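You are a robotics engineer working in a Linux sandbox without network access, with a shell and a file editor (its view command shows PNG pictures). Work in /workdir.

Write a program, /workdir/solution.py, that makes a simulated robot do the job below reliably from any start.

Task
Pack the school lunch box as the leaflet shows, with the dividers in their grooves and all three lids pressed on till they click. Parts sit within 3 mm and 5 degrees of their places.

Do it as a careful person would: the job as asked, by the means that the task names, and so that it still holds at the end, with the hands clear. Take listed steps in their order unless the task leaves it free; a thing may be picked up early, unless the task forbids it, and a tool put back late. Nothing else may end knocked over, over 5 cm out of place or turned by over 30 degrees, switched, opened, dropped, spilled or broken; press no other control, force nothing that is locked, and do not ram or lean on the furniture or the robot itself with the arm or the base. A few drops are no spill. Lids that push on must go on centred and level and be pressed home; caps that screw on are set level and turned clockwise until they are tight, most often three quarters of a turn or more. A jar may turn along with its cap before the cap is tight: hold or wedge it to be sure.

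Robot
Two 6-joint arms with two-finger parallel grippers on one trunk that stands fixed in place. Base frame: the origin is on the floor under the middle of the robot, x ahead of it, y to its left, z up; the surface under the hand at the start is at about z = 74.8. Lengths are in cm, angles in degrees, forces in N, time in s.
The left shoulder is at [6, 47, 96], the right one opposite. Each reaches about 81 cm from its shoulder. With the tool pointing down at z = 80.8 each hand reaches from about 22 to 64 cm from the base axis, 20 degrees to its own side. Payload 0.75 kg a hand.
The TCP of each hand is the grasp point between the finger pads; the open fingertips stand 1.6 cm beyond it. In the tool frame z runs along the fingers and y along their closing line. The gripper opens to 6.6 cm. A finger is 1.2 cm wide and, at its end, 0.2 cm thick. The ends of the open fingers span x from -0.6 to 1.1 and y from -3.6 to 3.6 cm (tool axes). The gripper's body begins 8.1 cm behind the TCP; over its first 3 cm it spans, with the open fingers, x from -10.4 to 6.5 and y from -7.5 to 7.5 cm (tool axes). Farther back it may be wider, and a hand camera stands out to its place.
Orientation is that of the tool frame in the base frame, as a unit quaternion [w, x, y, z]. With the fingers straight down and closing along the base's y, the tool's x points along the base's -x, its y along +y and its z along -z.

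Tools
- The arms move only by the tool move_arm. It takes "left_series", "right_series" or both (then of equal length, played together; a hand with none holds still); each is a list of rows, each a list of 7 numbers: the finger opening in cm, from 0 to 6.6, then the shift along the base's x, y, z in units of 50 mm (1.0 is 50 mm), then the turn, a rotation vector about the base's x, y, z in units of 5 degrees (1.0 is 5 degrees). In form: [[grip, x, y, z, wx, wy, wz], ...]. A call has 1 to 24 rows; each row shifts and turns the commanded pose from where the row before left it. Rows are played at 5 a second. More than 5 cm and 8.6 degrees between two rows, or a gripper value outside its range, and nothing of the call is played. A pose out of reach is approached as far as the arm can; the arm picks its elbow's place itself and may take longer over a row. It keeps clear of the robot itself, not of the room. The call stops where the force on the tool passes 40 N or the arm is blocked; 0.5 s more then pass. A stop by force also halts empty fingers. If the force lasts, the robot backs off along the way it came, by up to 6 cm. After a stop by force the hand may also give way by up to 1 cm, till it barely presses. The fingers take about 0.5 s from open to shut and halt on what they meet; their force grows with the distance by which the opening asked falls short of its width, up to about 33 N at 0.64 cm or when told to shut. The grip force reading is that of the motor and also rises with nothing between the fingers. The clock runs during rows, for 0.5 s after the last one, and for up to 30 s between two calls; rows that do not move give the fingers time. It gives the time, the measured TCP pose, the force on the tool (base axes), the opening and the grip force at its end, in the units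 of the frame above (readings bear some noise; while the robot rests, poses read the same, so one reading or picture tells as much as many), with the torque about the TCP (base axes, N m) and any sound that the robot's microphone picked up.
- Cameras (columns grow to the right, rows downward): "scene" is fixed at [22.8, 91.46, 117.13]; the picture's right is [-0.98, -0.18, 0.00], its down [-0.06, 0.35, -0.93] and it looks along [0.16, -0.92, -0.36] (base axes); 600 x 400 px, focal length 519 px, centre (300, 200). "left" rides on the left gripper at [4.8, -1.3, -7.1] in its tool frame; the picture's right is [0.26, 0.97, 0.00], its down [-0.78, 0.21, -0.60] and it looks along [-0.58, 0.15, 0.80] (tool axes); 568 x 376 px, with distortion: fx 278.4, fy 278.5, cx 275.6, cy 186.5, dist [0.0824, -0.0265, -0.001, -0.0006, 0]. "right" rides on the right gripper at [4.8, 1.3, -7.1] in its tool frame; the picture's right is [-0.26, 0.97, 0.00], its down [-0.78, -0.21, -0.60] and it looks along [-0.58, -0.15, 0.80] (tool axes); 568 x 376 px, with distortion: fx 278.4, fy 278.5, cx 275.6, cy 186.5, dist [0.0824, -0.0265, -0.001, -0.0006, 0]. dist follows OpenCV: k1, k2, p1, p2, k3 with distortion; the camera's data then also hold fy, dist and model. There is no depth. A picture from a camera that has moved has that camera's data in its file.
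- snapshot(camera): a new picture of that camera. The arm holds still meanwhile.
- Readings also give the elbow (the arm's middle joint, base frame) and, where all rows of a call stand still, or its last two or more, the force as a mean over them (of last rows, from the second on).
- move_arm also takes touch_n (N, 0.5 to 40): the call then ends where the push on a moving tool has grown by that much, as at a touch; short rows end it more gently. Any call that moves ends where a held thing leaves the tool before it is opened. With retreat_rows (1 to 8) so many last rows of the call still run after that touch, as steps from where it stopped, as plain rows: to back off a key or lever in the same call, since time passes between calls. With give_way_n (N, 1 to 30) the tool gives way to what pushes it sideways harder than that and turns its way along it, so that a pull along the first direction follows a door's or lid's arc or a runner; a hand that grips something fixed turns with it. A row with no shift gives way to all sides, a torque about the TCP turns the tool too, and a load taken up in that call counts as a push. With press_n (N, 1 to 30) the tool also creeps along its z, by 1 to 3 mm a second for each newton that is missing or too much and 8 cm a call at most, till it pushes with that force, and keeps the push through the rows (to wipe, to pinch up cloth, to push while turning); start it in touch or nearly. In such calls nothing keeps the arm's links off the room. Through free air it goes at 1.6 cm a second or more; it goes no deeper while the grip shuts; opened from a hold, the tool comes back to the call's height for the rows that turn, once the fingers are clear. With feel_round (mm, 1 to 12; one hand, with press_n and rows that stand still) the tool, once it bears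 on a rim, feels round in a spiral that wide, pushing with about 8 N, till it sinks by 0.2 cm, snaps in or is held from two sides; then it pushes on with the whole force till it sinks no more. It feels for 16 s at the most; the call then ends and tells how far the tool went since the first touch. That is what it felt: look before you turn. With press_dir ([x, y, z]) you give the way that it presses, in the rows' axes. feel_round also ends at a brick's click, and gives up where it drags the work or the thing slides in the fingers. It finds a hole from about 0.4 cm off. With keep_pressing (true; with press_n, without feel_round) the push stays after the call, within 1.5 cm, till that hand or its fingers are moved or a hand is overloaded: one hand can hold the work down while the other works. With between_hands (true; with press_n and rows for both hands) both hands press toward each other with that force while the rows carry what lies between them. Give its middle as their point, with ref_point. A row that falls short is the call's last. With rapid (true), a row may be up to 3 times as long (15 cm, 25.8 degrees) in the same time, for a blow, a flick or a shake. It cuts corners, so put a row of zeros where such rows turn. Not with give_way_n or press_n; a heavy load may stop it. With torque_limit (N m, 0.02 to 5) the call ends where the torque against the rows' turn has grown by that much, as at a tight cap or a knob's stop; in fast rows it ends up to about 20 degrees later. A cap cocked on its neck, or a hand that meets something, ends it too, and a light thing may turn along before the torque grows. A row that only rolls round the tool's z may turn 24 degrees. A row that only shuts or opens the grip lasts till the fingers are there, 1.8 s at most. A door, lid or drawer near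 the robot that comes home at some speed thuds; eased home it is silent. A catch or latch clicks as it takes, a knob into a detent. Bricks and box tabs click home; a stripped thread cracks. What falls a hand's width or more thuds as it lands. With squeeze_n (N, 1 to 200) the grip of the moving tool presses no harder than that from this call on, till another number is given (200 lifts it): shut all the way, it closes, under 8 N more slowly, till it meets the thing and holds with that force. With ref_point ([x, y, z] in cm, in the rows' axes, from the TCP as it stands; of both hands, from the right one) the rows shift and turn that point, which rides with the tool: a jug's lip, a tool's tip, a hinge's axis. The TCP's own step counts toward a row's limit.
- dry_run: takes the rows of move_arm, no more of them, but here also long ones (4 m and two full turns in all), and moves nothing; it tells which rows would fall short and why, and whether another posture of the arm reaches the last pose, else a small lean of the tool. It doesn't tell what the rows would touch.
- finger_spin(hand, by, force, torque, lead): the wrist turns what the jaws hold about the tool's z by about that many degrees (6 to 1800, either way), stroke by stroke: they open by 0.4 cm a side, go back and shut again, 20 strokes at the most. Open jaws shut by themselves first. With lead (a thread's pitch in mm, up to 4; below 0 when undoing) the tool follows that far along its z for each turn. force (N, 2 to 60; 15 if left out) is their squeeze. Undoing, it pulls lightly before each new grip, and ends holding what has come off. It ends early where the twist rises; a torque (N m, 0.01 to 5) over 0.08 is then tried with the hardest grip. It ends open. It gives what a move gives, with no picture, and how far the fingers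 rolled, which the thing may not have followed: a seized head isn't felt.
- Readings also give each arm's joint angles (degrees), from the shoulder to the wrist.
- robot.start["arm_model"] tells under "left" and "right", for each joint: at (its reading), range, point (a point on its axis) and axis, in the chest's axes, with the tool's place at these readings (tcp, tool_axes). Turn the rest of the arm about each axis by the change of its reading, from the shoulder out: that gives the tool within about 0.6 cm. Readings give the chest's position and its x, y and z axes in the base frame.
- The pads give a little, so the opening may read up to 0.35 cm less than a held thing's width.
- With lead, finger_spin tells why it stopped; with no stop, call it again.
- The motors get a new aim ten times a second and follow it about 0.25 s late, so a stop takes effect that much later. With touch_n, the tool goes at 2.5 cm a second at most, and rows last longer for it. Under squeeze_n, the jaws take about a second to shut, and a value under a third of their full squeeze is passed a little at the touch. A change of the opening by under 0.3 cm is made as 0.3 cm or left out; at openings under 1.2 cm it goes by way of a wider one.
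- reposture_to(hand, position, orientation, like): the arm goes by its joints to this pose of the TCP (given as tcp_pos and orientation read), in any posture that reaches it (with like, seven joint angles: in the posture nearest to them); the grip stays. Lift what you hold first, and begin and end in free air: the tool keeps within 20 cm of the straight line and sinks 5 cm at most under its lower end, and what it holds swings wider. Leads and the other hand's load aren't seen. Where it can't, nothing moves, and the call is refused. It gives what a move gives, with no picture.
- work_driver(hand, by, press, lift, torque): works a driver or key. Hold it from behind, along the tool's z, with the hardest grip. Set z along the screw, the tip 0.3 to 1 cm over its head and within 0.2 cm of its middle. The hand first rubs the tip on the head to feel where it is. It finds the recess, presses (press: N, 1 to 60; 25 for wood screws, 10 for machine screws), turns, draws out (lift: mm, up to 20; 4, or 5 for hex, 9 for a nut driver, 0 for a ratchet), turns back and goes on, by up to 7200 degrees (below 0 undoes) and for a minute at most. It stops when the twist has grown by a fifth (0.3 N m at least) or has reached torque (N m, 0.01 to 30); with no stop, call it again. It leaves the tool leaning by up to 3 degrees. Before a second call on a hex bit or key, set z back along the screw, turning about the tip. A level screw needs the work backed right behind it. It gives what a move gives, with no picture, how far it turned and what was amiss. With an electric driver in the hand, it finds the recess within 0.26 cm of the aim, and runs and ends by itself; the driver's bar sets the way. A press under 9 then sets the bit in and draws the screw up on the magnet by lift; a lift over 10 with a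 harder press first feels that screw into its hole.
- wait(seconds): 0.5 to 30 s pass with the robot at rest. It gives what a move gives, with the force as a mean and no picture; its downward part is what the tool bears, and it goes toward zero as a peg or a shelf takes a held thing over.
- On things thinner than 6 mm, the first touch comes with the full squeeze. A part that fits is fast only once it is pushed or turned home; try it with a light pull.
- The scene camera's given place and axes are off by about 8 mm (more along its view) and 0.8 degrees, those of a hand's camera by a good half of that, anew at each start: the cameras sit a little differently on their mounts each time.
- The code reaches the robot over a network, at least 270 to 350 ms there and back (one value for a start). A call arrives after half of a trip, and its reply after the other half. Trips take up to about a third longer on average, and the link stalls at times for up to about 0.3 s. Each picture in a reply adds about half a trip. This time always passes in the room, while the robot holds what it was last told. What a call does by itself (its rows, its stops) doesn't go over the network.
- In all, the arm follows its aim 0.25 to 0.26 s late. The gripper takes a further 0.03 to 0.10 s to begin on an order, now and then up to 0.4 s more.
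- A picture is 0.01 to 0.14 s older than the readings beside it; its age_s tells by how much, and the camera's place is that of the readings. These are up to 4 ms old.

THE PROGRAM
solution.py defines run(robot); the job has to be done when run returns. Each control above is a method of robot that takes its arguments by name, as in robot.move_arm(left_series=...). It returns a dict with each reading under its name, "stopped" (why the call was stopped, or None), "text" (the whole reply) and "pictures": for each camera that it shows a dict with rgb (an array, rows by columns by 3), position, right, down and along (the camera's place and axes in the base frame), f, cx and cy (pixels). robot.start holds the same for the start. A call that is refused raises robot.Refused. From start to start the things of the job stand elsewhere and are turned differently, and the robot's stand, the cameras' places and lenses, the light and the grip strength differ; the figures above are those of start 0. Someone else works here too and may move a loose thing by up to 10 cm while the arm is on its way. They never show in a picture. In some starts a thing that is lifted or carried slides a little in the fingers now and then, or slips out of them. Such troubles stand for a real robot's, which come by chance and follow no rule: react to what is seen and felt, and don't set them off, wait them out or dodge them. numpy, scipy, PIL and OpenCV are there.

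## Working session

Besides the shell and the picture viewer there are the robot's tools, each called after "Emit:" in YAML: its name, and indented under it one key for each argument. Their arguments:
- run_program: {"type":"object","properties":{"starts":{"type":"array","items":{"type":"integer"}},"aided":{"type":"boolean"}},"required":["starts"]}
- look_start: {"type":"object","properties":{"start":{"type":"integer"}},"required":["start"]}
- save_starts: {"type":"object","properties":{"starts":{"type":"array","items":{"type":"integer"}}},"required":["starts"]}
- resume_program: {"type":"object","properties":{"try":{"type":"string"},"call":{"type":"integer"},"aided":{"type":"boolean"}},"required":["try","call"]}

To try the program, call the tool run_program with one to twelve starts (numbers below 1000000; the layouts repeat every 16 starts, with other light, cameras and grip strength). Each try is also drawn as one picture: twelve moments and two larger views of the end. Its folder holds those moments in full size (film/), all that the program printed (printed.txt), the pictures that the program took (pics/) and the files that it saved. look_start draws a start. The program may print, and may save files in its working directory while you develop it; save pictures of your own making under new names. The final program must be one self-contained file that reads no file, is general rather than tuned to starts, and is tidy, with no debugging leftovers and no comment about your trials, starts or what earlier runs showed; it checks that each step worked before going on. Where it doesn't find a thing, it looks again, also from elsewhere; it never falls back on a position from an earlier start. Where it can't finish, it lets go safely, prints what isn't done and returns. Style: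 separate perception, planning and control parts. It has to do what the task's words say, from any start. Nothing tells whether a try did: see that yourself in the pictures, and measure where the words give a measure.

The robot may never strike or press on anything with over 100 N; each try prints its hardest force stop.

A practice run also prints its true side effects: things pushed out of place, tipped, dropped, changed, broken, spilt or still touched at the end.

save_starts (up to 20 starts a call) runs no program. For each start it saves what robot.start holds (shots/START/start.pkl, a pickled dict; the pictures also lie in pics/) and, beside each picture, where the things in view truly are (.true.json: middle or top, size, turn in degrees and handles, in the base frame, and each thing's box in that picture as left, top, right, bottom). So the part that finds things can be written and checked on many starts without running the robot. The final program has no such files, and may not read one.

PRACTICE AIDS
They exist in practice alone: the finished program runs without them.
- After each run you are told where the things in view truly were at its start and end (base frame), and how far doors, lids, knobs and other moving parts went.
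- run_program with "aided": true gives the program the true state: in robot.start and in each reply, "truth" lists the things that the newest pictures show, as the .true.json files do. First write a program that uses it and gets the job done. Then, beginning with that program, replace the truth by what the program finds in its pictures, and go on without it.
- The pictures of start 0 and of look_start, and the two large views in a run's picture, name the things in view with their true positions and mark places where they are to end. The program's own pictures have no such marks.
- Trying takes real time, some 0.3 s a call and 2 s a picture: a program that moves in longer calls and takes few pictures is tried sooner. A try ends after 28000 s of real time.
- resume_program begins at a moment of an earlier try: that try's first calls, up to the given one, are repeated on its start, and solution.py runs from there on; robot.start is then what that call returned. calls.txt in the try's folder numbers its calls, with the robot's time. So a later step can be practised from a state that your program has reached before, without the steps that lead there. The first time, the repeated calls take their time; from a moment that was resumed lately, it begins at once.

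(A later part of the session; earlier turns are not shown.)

```bash
cd /workdir && cat src/e_things.py src/f_scene.py
```

```text
# =============================================================================
# Perception: what the things and the grippers look like
# =============================================================================
TABLE = 74.8
BOX_FLOOR = 0.33
MAT_HEIGHT = 1.2
MAT_HALF = (14.5, 13.5)
POT_LID_SEAT = 4.47

TEAL = Colour((150, 165, 198, 207), (0.12, 0.28), (8, 20))
PALE_TEAL = Colour((150, 165, 205, 215), (0.08, 0.18), (8, 20))
BLUE = Colour((194, 203, 228, 240), (0.15, 0.35), (20, 40))
PURPLE = Colour((232, 248, 300, 325), (0.1, 0.3), (8, 20))
YELLOW = Colour((34, 43, 64, 72), (0.15, 0.35), (25, 50))
GREEN = Colour((56, 64, 105, 130), (0.15, 0.35), (15, 30))
ORANGE = Colour((12, 20, 50, 58), (0.35, 0.65), (40, 110))
CREAM = Colour((15, 28, 66, 80), (-1, 0, 0.35, 0.6), (70, 150))
BROWN = Colour((-50, -35, 18, 28), (0.12, 0.3), (0, 5, 130, 230))
WOOD = Colour((8, 16, 38, 46), (0.25, 0.4), (15, 30))
GREY = Colour((-200, -190, 190, 200), (-1, 0, 0.2, 0.38), (10, 25))
BLACK = Colour((-200, -190, 190, 200), (-1, 0, 1, 2), (-1, 0, 70, 130))


def pale_on_blue(hsv):
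    """A soft test for thin marks that are paler than the blue round them."""
    white = hsv[..., 2] * (1 - hsv[..., 1])
    ground = cv2.morphologyEx(white, cv2.MORPH_OPEN, np.ones((9, 9)))
    return np.interp((white - ground) / (ground + 10), [0.1, 0.3], [0, 1]) * BLUE(hsv)


class Kind:
    """A kind of thing. Its frame stands on the middle of its foot; fingers close along its y.

    It looks the same after a turn by its period, and a round thing has the period 0.
    In the shade of the box other parts of it may be better to go by."""

    def __init__(self, name, period, looks, body=None, in_shade=None, soft=False):
        self.name, self.period, self.looks, self.soft = name, period, looks, soft
        self.body = body or [solid for _, solids in looks for solid in solids]
        self.shaded = Kind(name, period, in_shade, self.body) if in_shade else self
        self.wire = np.vstack([solid.wire() for solid in self.body])
        self.height = self.wire[:, 2].max()
        self.radius = np.linalg.norm(self.wire[:, :2], axis=1).max()
        self.foot = self.wire[self.wire[:, 2] < 0.3]


@functools.lru_cache(maxsize=None)
def squashed(kind, millimetres):
    """A soft kind as it looks between the fingers."""
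    scale = np.array([1, min(millimetres / 20 / kind.wire[:, 1].max(), 1), 1])
    return Kind(kind.name, kind.period, [(colour, [Solid(solid.corners * scale) for solid in solids])
                                         for colour, solids in kind.looks])


def oval(radius, half_height, centre, lowest):
    """The profile of an ellipsoid, from a latitude up."""
    angles = np.linspace(lowest, 88, int((90 - lowest) / 12) + 2) * DEG
    return list(zip(radius * np.cos(angles), centre + half_height * np.sin(angles)))


def pot_kinds(name, colour):
    """A snack pot, its lid, and the two as one."""
    cup = lathe((2.15, 0), (2.3, 0.15), (2.53, 4.0))
    collar = lathe((2.67, 3.95), (2.77, 4.1), (2.56, 4.9), (2.46, 5.0))
    lid, lid_on = [lathe((2.83, z), (2.85, z + 1.09), (2.74, z + 1.2)) for z in (0, POT_LID_SEAT)]
    return (Kind(f"{name} pot", 0, [(colour, [cup, collar])]), Kind(f"{name} pot lid", 0, [(colour, [lid])]),
            Kind(f"closed {name} pot", 0, [(colour, [cup, collar, lid_on])]))


BOX = Kind("lunch box", 180, [(TEAL, [Solid(oblong(7.8, 10.8, 4.6, 0.6), oblong(7.8, 10.8, 0.3, 0.6),
                                            oblong(7.6, 10.6, 0, 0.6)), slab(8.2, 11.2, 3.45, 3.75, 0.1)])],
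           [block((s * 7.5, s * 7.8), (-10.8, 10.8), (0, 4.6)) for s in (1, -1)]
           + [block((-7.8, 7.8), (s * 10.5, s * 10.8), (0, 4.6)) for s in (1, -1)]
           + [block((s * 7.8, s * 8.2), (-11.2, 11.2), (3.45, 3.75)) for s in (1, -1)]
           + [block((-8.2, 8.2), (s * 10.8, s * 11.2), (3.45, 3.75)) for s in (1, -1)])
MAT = Kind("mat", 180, [(GREY, [slab(*MAT_HALF, 0, MAT_HEIGHT, 1.0, 0.1)])])
LONG_DIVIDER = Kind("long divider", 360, [(GREEN, [slab(7.45, 0.15, 0, 4.1), block((-0.5, 0.5), (0, 0.65), (0, 3.9))])])
SHORT_DIVIDER = Kind("short divider", 180, [(ORANGE, [slab(3.3, 0.15, 0, 4.1)])])
FREEZER_BLOCK = Kind("freezer block", 180, [(BLUE, [slab(6.8, 2.7, 0, 1.55, 0.5, 0.25)])], in_shade=[
    (pale_on_blue, [block((x - 0.18, x + 0.18), (-2, 2), (1.55, 1.6)) for x in 1.3 * np.arange(-4, 5)]),
    (BLUE, [slab(6.8, 2.7, 1.05, 1.55, 0.5, 0.24)])])
SANDWICH = Kind("sandwich", 180, [(CREAM, [slab(3.1, 2.6, 0, 2.7, 0.3, 0.1)])], soft=True)
PURPLE_POT, PURPLE_LID, CLOSED_PURPLE_POT = pot_kinds("purple", PURPLE)
YELLOW_POT, YELLOW_LID, CLOSED_YELLOW_POT = pot_kinds("yellow", YELLOW)
MUFFIN = Kind("muffin", 0, [(BROWN, [lathe((1.85, 0), (2.55, 2.8)), lathe((2.4, 2.55), *oval(2.7, 1.7, 2.95, 0))])],
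              soft=True)
SATSUMA = Kind("satsuma", 0, [(ORANGE, [lathe(*oval(2.7, 2.25, 1.9, -57.5))])], soft=True)
BOX_LID = Kind("box lid", 180, [(GREEN, [slab(4.0, 0.75, 3.0, 5.0, 0.3, 0.15)]),
                                (PALE_TEAL, [slab(11.15, 8.15, 0, 3.0, 0.15)])])

DIVIDERS = (LONG_DIVIDER, SHORT_DIVIDER)
LIDS = (PURPLE_LID, YELLOW_LID, BOX_LID)

FINGERTIP = np.array([0.45, 0.0, 1.6])


@functools.lru_cache(maxsize=None)
def finger_solids(millimetres):
    blade = [(0.96, 0, 1.6), (-0.07, 0, 1.6), (0.96, 0.07, 1.6), (-0.07, 0.07, 1.6),
             (-2.39, 0.59, -5.5), (2.45, 0.5, -5.5), (2.1, 2.35, -3.9), (-1.9, 2.35, -3.9)]
    root = list(itertools.product((-2, 3.05), (0.1, 2.9), (-5.15, -7.5))) + [(2.1, 2.9, -4.3), (2.1, 0.1, -4.3)]
    return [Solid((np.array(part) + Y * millimetres / 20) * [1, sign, 1]) for part in (blade, root) for sign in (1, -1)]


def fingers(opening):
    return finger_solids(int(round(opening * 10)))


PALM = [block((-3.2, 3), (-7.6, 7.6), (-10.2, -8.1)), block((3, 6.5), (-2.8, 2.8), (-9.5, -7.1)),
        block((-11.5, -3), (-3.5, 3.5), (-14, -9.9)), block((-3.5, 3), (-3, 3), (-22, -10))]


def finger_edges(opening):
    """Points on those edges of the fingers that the hand's own camera sees sharply, and their directions."""
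    corners = np.array([(0.96, 0, 1.6), (-0.07, 0, 1.6), (-1.57, 0.38, -3), (0.96, 0.07, 1.6), (1.91, 1.96, -3)])
    points, tangents = [], []
    for sign in (1, -1):
        placed = (corners + Y * opening / 2) * [1, sign, 1]
        for a, b, shares in [(0, 1, np.linspace(0.25, 0.75, 8)), (1, 2, np.linspace(0.05, 0.8, 24)),
                             (4, 3, np.linspace(0.45, 0.95, 20))]:
            points += [placed[a] + share * (placed[b] - placed[a]) for share in shares]
            tangents += [sign * (placed[a] - placed[b])] * len(shares)
    return np.array(points), np.array(tangents)


# =============================================================================
# Perception: finding things and keeping track of them
# =============================================================================
class Thing(Frame):
    """One of the things; sightings counts the pictures that showed it where it is believed to be."""

    def __init__(self, belief, kind):
        super().__init__(belief, None, np.eye(4), np.zeros(6))
        self.kind, self.sightings = kind, 0

    @property
    def place(self):
        return self.pose[:3, 3]

    @property
    def middle(self):
        return apply(self.pose, Z * self.kind.height / 2)


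class View:
    """A picture, and the frame of the camera that took it."""

    def __init__(self, scene, picture, camera):
        self.scene, self.picture, self.camera = scene, picture, camera

    def screens(self, without=None):
        """The grippers and things that may hide something."""
        bodies = [(hand.tool.pose, fingers(hand.opening) + (PALM if hand.camera is not self.camera else []))
                  for hand in self.scene.hands.values()]
        bodies += [(thing.pose, thing.kind.body) for thing in self.scene.known() if thing is not without]
        return [(inverse(at) @ self.camera.pose, solids) for at, solids in bodies]

    def outlines(self, kind, screens):
        """The function that gives a kind's visible outlines for a pose in the camera's frame."""
        def parts(seen):
            found = [(colour, *in_view(self.picture, *silhouette(self.picture, solids, seen), solids, seen, screens))
                     for colour, solids in kind.looks]
            return [part for part in found if len(part[1])]
        return parts

    def fit(self, kind, guess, spread, screens):
        """Fit a kind near a pose in the room, and note how much of its outline was in view."""
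        fit = Fit(self.picture, self.outlines(kind, screens), inverse(self.camera.pose) @ guess, spread)
        whole = sum(len(silhouette(self.picture, solids, fit.pose)[0]) for _, solids in kind.looks[-1:])
        fit.visible = fit.expected / max(whole / len(kind.looks[-1][1]) ** 0.8, 1)
        return fit

    def support(self, kind, yaw, places, bare):
        """How well the picture bears out a kind's outline, at each of some places close together."""
        picture, to_camera = self.picture, inverse(self.camera.pose)
        seen = to_camera @ flat_pose(*places.mean(0), yaw)
        shifts = (places - places.mean(0)) @ to_camera[:3, :3].T
        score = np.zeros(len(places))
        for colour, solids in kind.looks:
            spacing = solids[0].radius * picture.focal[0] / max(seen[2, 3], 5) / 8
            points, tangents = silhouette(picture, solids, seen, spacing)
            points, _, normals = in_view(picture, points, tangents, solids, seen, [], margin=-150)
            if len(points) < 8:
                continue
            pixels = picture.pixels(apply(seen, points) + shifts[:, None])
            clear = picture.inside(pixels) * sample(bare, pixels)
            for reach in (2.5, max(grid_step(kind) * picture.focal[0] / seen[2, 3], 4)):
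                inner, outer = pixels - reach * normals, pixels + reach * normals
                step = np.linalg.norm(sample(picture.tones, inner) - sample(picture.tones, outer), axis=-1)
                like = sample(picture.mask(colour), inner) * (1 - 0.65 * sample(picture.mask(colour), outer))
                score += (clear * like * step / (step + 1.5)).mean(1) / 2 / len(kind.looks)
        return score

    def guesses(self, kind, around, radius, yaws):
        """The few flat poses within a radius at which a kind most likely stands."""
        picture, scene, step = self.picture, self.scene, grid_step(kind)
        offsets = np.array(list(itertools.product(np.arange(-radius, radius, step), repeat=2)))
        spots = around[:2] + offsets[np.linalg.norm(offsets, axis=1) < radius]
        places = np.c_[spots, scene.ground(kind, spots)]
        colour, solids = kind.looks[0]
        ahead = apply(inverse(self.camera.pose), places + Z * solids[0].middle[2])
        pixels = picture.pixels(ahead)
        likely = picture.inside(pixels) & (ahead[:, 2] > 3) & (places[:, 0] < scene.far_edge)
        likely &= sample(cv2.blur(picture.mask(colour), (15, 15)), pixels[None])[0] > 0.1
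        places = places[likely]
        grid = np.stack(np.meshgrid(*[np.arange(0, size, 4) for size in picture.size]), -1)
        bare = ~hidden(picture.rays(grid), np.inf, self.screens()[:2])
        bare = cv2.resize(bare.astype(np.float32), tuple(picture.size.tolist()))
        cells = np.unique(places[:, :2] // (10 * step), axis=0, return_inverse=True)[1].ravel()
        scored = [np.zeros((0, 5))]
        for cell, yaw in itertools.product(np.unique(cells), yaws):
            group = places[cells == cell]
            scored.append(np.c_[group, np.full(len(group), yaw), self.support(kind, yaw, group, bare)])
        scored, best = np.vstack(scored), []
        while len(scored) and len(best) < 5 and scored[:, 4].max() > 0.12:
            best.append(scored[np.argmax(scored[:, 4])])
            apart = np.linalg.norm(scored[:, :2] - best[-1][:2], axis=1) > 3.5 * step
            scored = scored[apart | (np.abs(wrap(scored[:, 3] - best[-1][3], 180)) > 50)]
        return [flat_pose(*row[:4]) for row in best]


def grid_step(kind):
    return max(0.6, kind.radius / 12)


class TableMap:
    """The table from above as the pictures show it: wood counts for one, grey for minus one."""
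    CELL = 0.5

    def __init__(self):
        self.xs, self.ys = np.arange(10, 85, self.CELL), np.arange(-70, 80, self.CELL)
        self.points = np.stack(np.meshgrid(self.xs, self.ys, [TABLE + 0.8], indexing="ij"), -1)[:, :, 0]
        self.votes, self.weights = np.zeros((2, len(self.xs), len(self.ys)))

    def add(self, view):
        picture, ahead = view.picture, apply(inverse(view.camera.pose), self.points)
        pixels = picture.pixels(ahead)
        clear = picture.inside(pixels) & (ahead[..., 2] > 5)
        clear &= ~hidden(ahead / np.maximum(ahead[..., 2:], 1), ahead[..., 2], view.screens())
        weights = clear * ((view.camera.pose[2, 3] - TABLE) / np.linalg.norm(ahead, axis=-1)) ** 6
        self.votes += weights * sample(picture.mask(WOOD) - picture.mask(GREY), pixels)
        self.weights += weights

    @property
    def wood(self):
        return (self.votes / (self.weights + 0.02)).astype(np.float32)

    def mat(self, side_of, sign):
        """The pose of the grey oblong on one side of a place, and how well wood surrounds it, up to 2."""
        offsets = np.arange(-40, 41) * self.CELL
        grid = np.stack(np.meshgrid(offsets, offsets, indexing="ij"), -1)
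        allowed = (np.abs(self.xs - side_of[0])[:, None] < 20) & (np.abs(sign * (self.ys - side_of[1]) - 35) < 15)
        found = []
        for yaw in np.arange(-8, 8.1, 1.0):
            beyond = (np.abs(grid @ about_z(yaw)[:2, :2]) - MAT_HALF).max(-1)
            outer, inner = np.interp(beyond, [0, 0.4, 3], [0, 1, 0]), np.interp(beyond, [-3, -0.4, 0], [0.05, 1, 0])
            pattern = (outer / outer.sum() - inner / inner.sum()).astype(np.float32)
            scores = cv2.filter2D(self.wood, -1, pattern, borderType=cv2.BORDER_CONSTANT) * allowed
            row, column = np.unravel_index(np.argmax(scores), scores.shape)
            found.append((flat_pose(self.xs[row], self.ys[column], TABLE, yaw), scores[row, column]))
        return max(found, key=lambda entry: entry[1])

    def near_edge(self, mats):
        """The x at which the wood begins in front of the mats."""
        corners = np.vstack([apply(mat.pose, MAT.foot) for mat in mats])
        span = (self.ys > corners[:, 1].min()) & (self.ys < corners[:, 1].max())
        profile = self.votes[:, span].sum(1) / (self.weights[:, span].sum(1) + 1e-3)
        rises = np.correlate(profile, np.repeat([-1, 1], 5), "same") * (self.xs < corners[:, 0].min())
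        return self.xs[np.argmax(rises)] if rises.max() > 2.5 else corners[:, 0].min()


class Scene:
    """Everything that is known about the hands and the things."""
    FLAT = np.array([0.6, 0.6, 0.04, 0.2, 0.2, 5.0])
    LEANING = np.array([0.6, 0.6, 0.3, 4.0, 4.0, 6.0])
    IN_GRIP = np.array([0.3, 0.08, 0.3, 1.0, 5.0, 1.0])

    def __init__(self, kinds):
        self.belief = Belief()
        self.hands = {side: Hand(self.belief, side) for side in SIDES}
        self.box = Thing(self.belief, BOX)
        self.mats = [Thing(self.belief, MAT) for _ in range(2)]
        self.parts = [Thing(self.belief, kind) for kind in kinds]
        self.things = [self.box] + self.parts
        self.near_edge, self.far_edge = 0.0, 85.0

    def known(self):
        """The loose things whose places are known."""
        return [thing for thing in self.things if thing.sightings]

    def packed(self):
        return [thing for thing in self.known() if thing.parent and not self.holder(thing)]

    def holder(self, thing):
        return next((hand for hand in self.hands.values() if hand.held is thing), None)

    def free_sides(self):
        return [side for side, hand in self.hands.items() if not hand.held]

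    def settle_mats(self, table_map):
        """Take the two mats and the room to work in from a map; False if it doesn't show them well."""
        found = [table_map.mat(self.box.place, sign) for sign in (1, -1)]
        if min(score for _, score in found) < 0.8:
            return False
        for mat, (at, _) in zip(self.mats, found):
            mat.local, mat.sightings = at, 1
        self.near_edge = table_map.near_edge(self.mats)
        self.far_edge = max(apply(mat.pose, MAT.foot)[:, 0].max() for mat in self.mats) + 3
        return True

    def ground(self, kind, spots):
        """The height at which a thing would stand at each spot."""
        heights = np.full(len(spots), TABLE)
        bases = [(mat, MAT_HALF, MAT_HEIGHT) for mat in self.mats]
        bases += [(self.box, (7.5, 10.5), BOX.height if kind is BOX_LID else BOX_FLOOR)]
        bases += [(part, (7.5, 3.0), BOX_FLOOR + part.kind.height) for part in self.packed() if part.kind is FREEZER_BLOCK]
        for base, half, height in bases:
            if base.sightings and base.kind is not kind:
                inside = np.abs(apply(inverse(base.pose), np.c_[spots, heights])[:, :2]) < half
                heights[inside.all(1)] = TABLE + height
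        return heights

    def rests(self, kind, near):
        """The ways a thing may rest near a pose, flat or leaning on a mat's edge: (pose, sigmas)."""
        spot, yaw = near[:2, 3], yaw_of(near)
        heights = set(self.ground(kind, spot + 0.7 * np.array([[0, 0], [1, 0], [-1, 0], [0, 1], [0, -1]])))
        ways = [(flat_pose(*spot, height, yaw), self.FLAT) for height in heights]
        if kind is not BOX and np.linalg.norm(spot - self.box.place[:2]) < 11:
            ways += [(flat_pose(*spot, max(heights), yaw), self.LEANING)]
        for mat in [mat for mat in self.mats if mat.sightings]:
            local = apply(inverse(mat.pose), near[:3, 3])[:2]
            beyond = np.abs(local) - MAT_HALF
            outward = mat.pose[:3, np.argmax(beyond)] * np.sign(local[np.argmax(beyond)])
            extent = (kind.foot @ about_z(yaw).T @ outward).max()
            if -0.8 < beyond.max() < extent + 0.8:
                angle = np.arctan2(MAT_HEIGHT, max(beyond.max(), 0.3) + extent)
                rotation = turn(np.cross(Z, outward) * angle / DEG) @ about_z(yaw)
                ways.append((pose((*spot, TABLE + extent * np.sin(angle)), rotation), self.LEANING))
        return ways

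    def absorb(self, view, frame, fit, floor, slack=None):
        """Take in a fit. Where it is too surprising, the frame has moved within its slack."""
        rows, values = fit.measurement(inverse(view.camera.pose) @ frame.pose)
        noise = np.eye(len(values)) + rows @ np.diag(np.square(floor)) @ rows.T
        rows = rows @ self.belief.relative(frame, view.camera)
        if slack is not None and self.belief.surprise(rows, values, noise) > 20:
            self.belief.doubt(frame, slack)
        self.belief.update(rows, values, noise)

    @staticmethod
    def floor(kind):
        """How far a fit may be off, whatever the number of its points."""
        return [0.03, 0.03, 0.05] + [1.2 / kind.radius] * 3 if kind.period else [0.04, 0.04, 0.08, 1.0, 1.0, 1.0]

    def appearance(self, thing):
        holder = self.holder(thing)
        if holder and thing.kind.soft:
            return squashed(thing.kind, int(holder.opening * 10 + 1))
        return thing.kind.shaded if thing.parent and not holder else thing.kind

    def track(self, view, thing):
        """Whether the picture shows a thing about where it is believed to be; None if it can't tell."""
        screens, kind = view.screens(thing), self.appearance(thing)
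        slacks = [self.IN_GRIP] if self.holder(thing) else [self.FLAT] + [self.LEANING] * bool(thing.parent)
        spread = self.belief.spread(thing, view.camera) + np.diag([0.06, 0.06, 0.06, 0.3, 0.3, 0.3]) ** 2
        fit, needed = view.fit(kind, thing.pose, spread, screens), slacks[0]
        if fit.expected < (20 if fit.visible > 0.2 else 55):
            return None
        for slack, enough in zip(slacks, (0.8, 0.6)):
            if fit.share < enough:
                wider = view.fit(kind, thing.pose, spread + np.diag(slack) ** 2, screens)
                if wider.matched > fit.matched / enough + 4:
                    fit, needed = wider, slack
        if fit.share < 0.55:
            return False if fit.visible > 0.45 and fit.share < 0.45 else None
        self.absorb(view, thing, fit, self.floor(kind), needed)
        thing.sightings += 1
        return True

    def blur(self, view, at):
        """How unsure the camera's own pose makes a pose in the room."""
        rows = view.camera.sensitivity(at)
        return rows @ self.belief.covariance @ rows.T + np.diag([0.1, 0.1, 0.1, 0.3, 0.3, 0.3]) ** 2

    def weigh(self, view, kind, near, screens, visible):
        """Convincing fits of the ways to rest near a pose: (merit, kind, fit, resting pose, its sigmas)."""
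        found = []
        for rest, sigmas in self.rests(kind, near):
            for turned in [rest] + [rest @ flat_pose(0, 0, 0, 180)] * (kind.period == 360):
                blur = self.blur(view, turned)
                fit = view.fit(kind, turned, blur + np.diag(sigmas) ** 2, screens)
                step = step_of(inverse(turned) @ view.camera.pose @ fit.pose)
                strain = step @ np.linalg.solve(blur + np.diag(sigmas * [3, 3, 1, 1, 1, 3]) ** 2, step)
                merit = fit.share - 0.01 * strain - 0.02 * (sigmas is self.LEANING)
                if fit.visible > visible and fit.expected > 20 and merit > 0.68:
                    found.append((merit + 0.1 * min(fit.visible, 1), kind, fit, turned, sigmas))
        return found

    def candidates(self, view, kind, around, radius):
        yaws = np.arange(0, 180, 60 / kind.radius) if kind.period else [0]
        if kind is BOX:
            yaws = np.arange(-40, 41, 8)
        screens, found = view.screens(), []
        wide = np.diag(self.FLAT * [1, 1, 4, 10, 10, 1] * grid_step(kind) / 0.6) ** 2
        for guess in view.guesses(kind, around, radius, yaws):
            rough = view.fit(kind, guess, self.blur(view, guess) + wide, screens)
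            if rough.share > 0.35:
                found += self.weigh(view, kind, view.camera.pose @ rough.pose, screens, 0.5)
        return found

    def adopt(self, view, thing, candidate):
        _, kind, fit, rest, sigmas = candidate
        self.belief.reset(thing, None, rest, sigmas * [3, 3, 1, 1, 1, 3 * bool(kind.period)])
        self.absorb(view, thing, fit, self.floor(kind))

    def search(self, view, things, around, radius):
        """Look for things that have no known place; the best fits that don't overlap win."""
        found = [candidate for kind in dict.fromkeys(thing.kind for thing in things)
                 for candidate in self.candidates(view, kind, around, radius)]
        for candidate in sorted(found, key=lambda entry: -entry[0]):
            thing = next((thing for thing in things if thing.kind is candidate[1] and not thing.sightings), None)
            if thing and not self.taken(thing.kind, candidate[3]):
                self.adopt(view, thing, candidate)
                thing.sightings = 1

    def reconsider(self, view, thing):
        """From close by, decide anew which way round a thing is and whether it leans; True if it was seen."""
        found = []
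        if thing.kind.period == 360 or len(self.rests(thing.kind, thing.pose)) > 1:
            found = self.weigh(view, thing.kind, thing.pose, view.screens(thing), 0.3)
        if found:
            self.adopt(view, thing, max(found, key=lambda entry: entry[0]))
        return bool(found)

    def follow(self, view, thing):
        """Track a thing, and look round it if it has been moved; None if the picture can't tell."""
        seen = self.track(view, thing)
        if seen is False and not self.holder(thing) and not thing.parent:
            sightings, thing.sightings = thing.sightings, 0
            self.search(view, [thing], thing.place, 13)
            seen = bool(thing.sightings)
            thing.sightings = thing.sightings or sightings
        return seen

    def taken(self, kind, at):
        """Whether a known thing already fills the room that a thing at this pose would need."""
        for other in self.known():
            if kind is BOX and other.parent or kind is BOX_LID and (other.parent or other is self.box):
                continue
            points = apply(inverse(other.pose) @ at, kind.wire * 0.8 + Z * 0.1 * kind.height)
            middles = np.linalg.norm(apply(at, Z * kind.height / 2) - other.middle)
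            if middles < 1.5 or any((solid.distance(points) < 0).any() for solid in other.kind.body):
                return True
        return False

    def locate_fingers(self, hand, pictures):
        """Fit the open fingers: they alone stay dark in pictures from different places."""
        picture = Picture({**pictures[0].data, "rgb": np.sort([picture.rgb for picture in pictures], 0)[-2]})
        points, tangents = finger_edges(hand.opening)
        spread = self.belief.spread(hand.tool, hand.camera) + np.diag([0.15, 0.15, 0.15, 0.1, 0.1, 0.1]) ** 2
        fit = Fit(picture, lambda seen: [(BLACK, *in_view(picture, points, tangents, [], seen, []))],
                  inverse(hand.camera.local), spread)
        if fit.share > 0.6:
            self.absorb(View(self, picture, hand.camera), hand.tool, fit, [0.01, 0.01, 0.02, 0.03, 0.03, 0.03])
        return fit.share > 0.6
```

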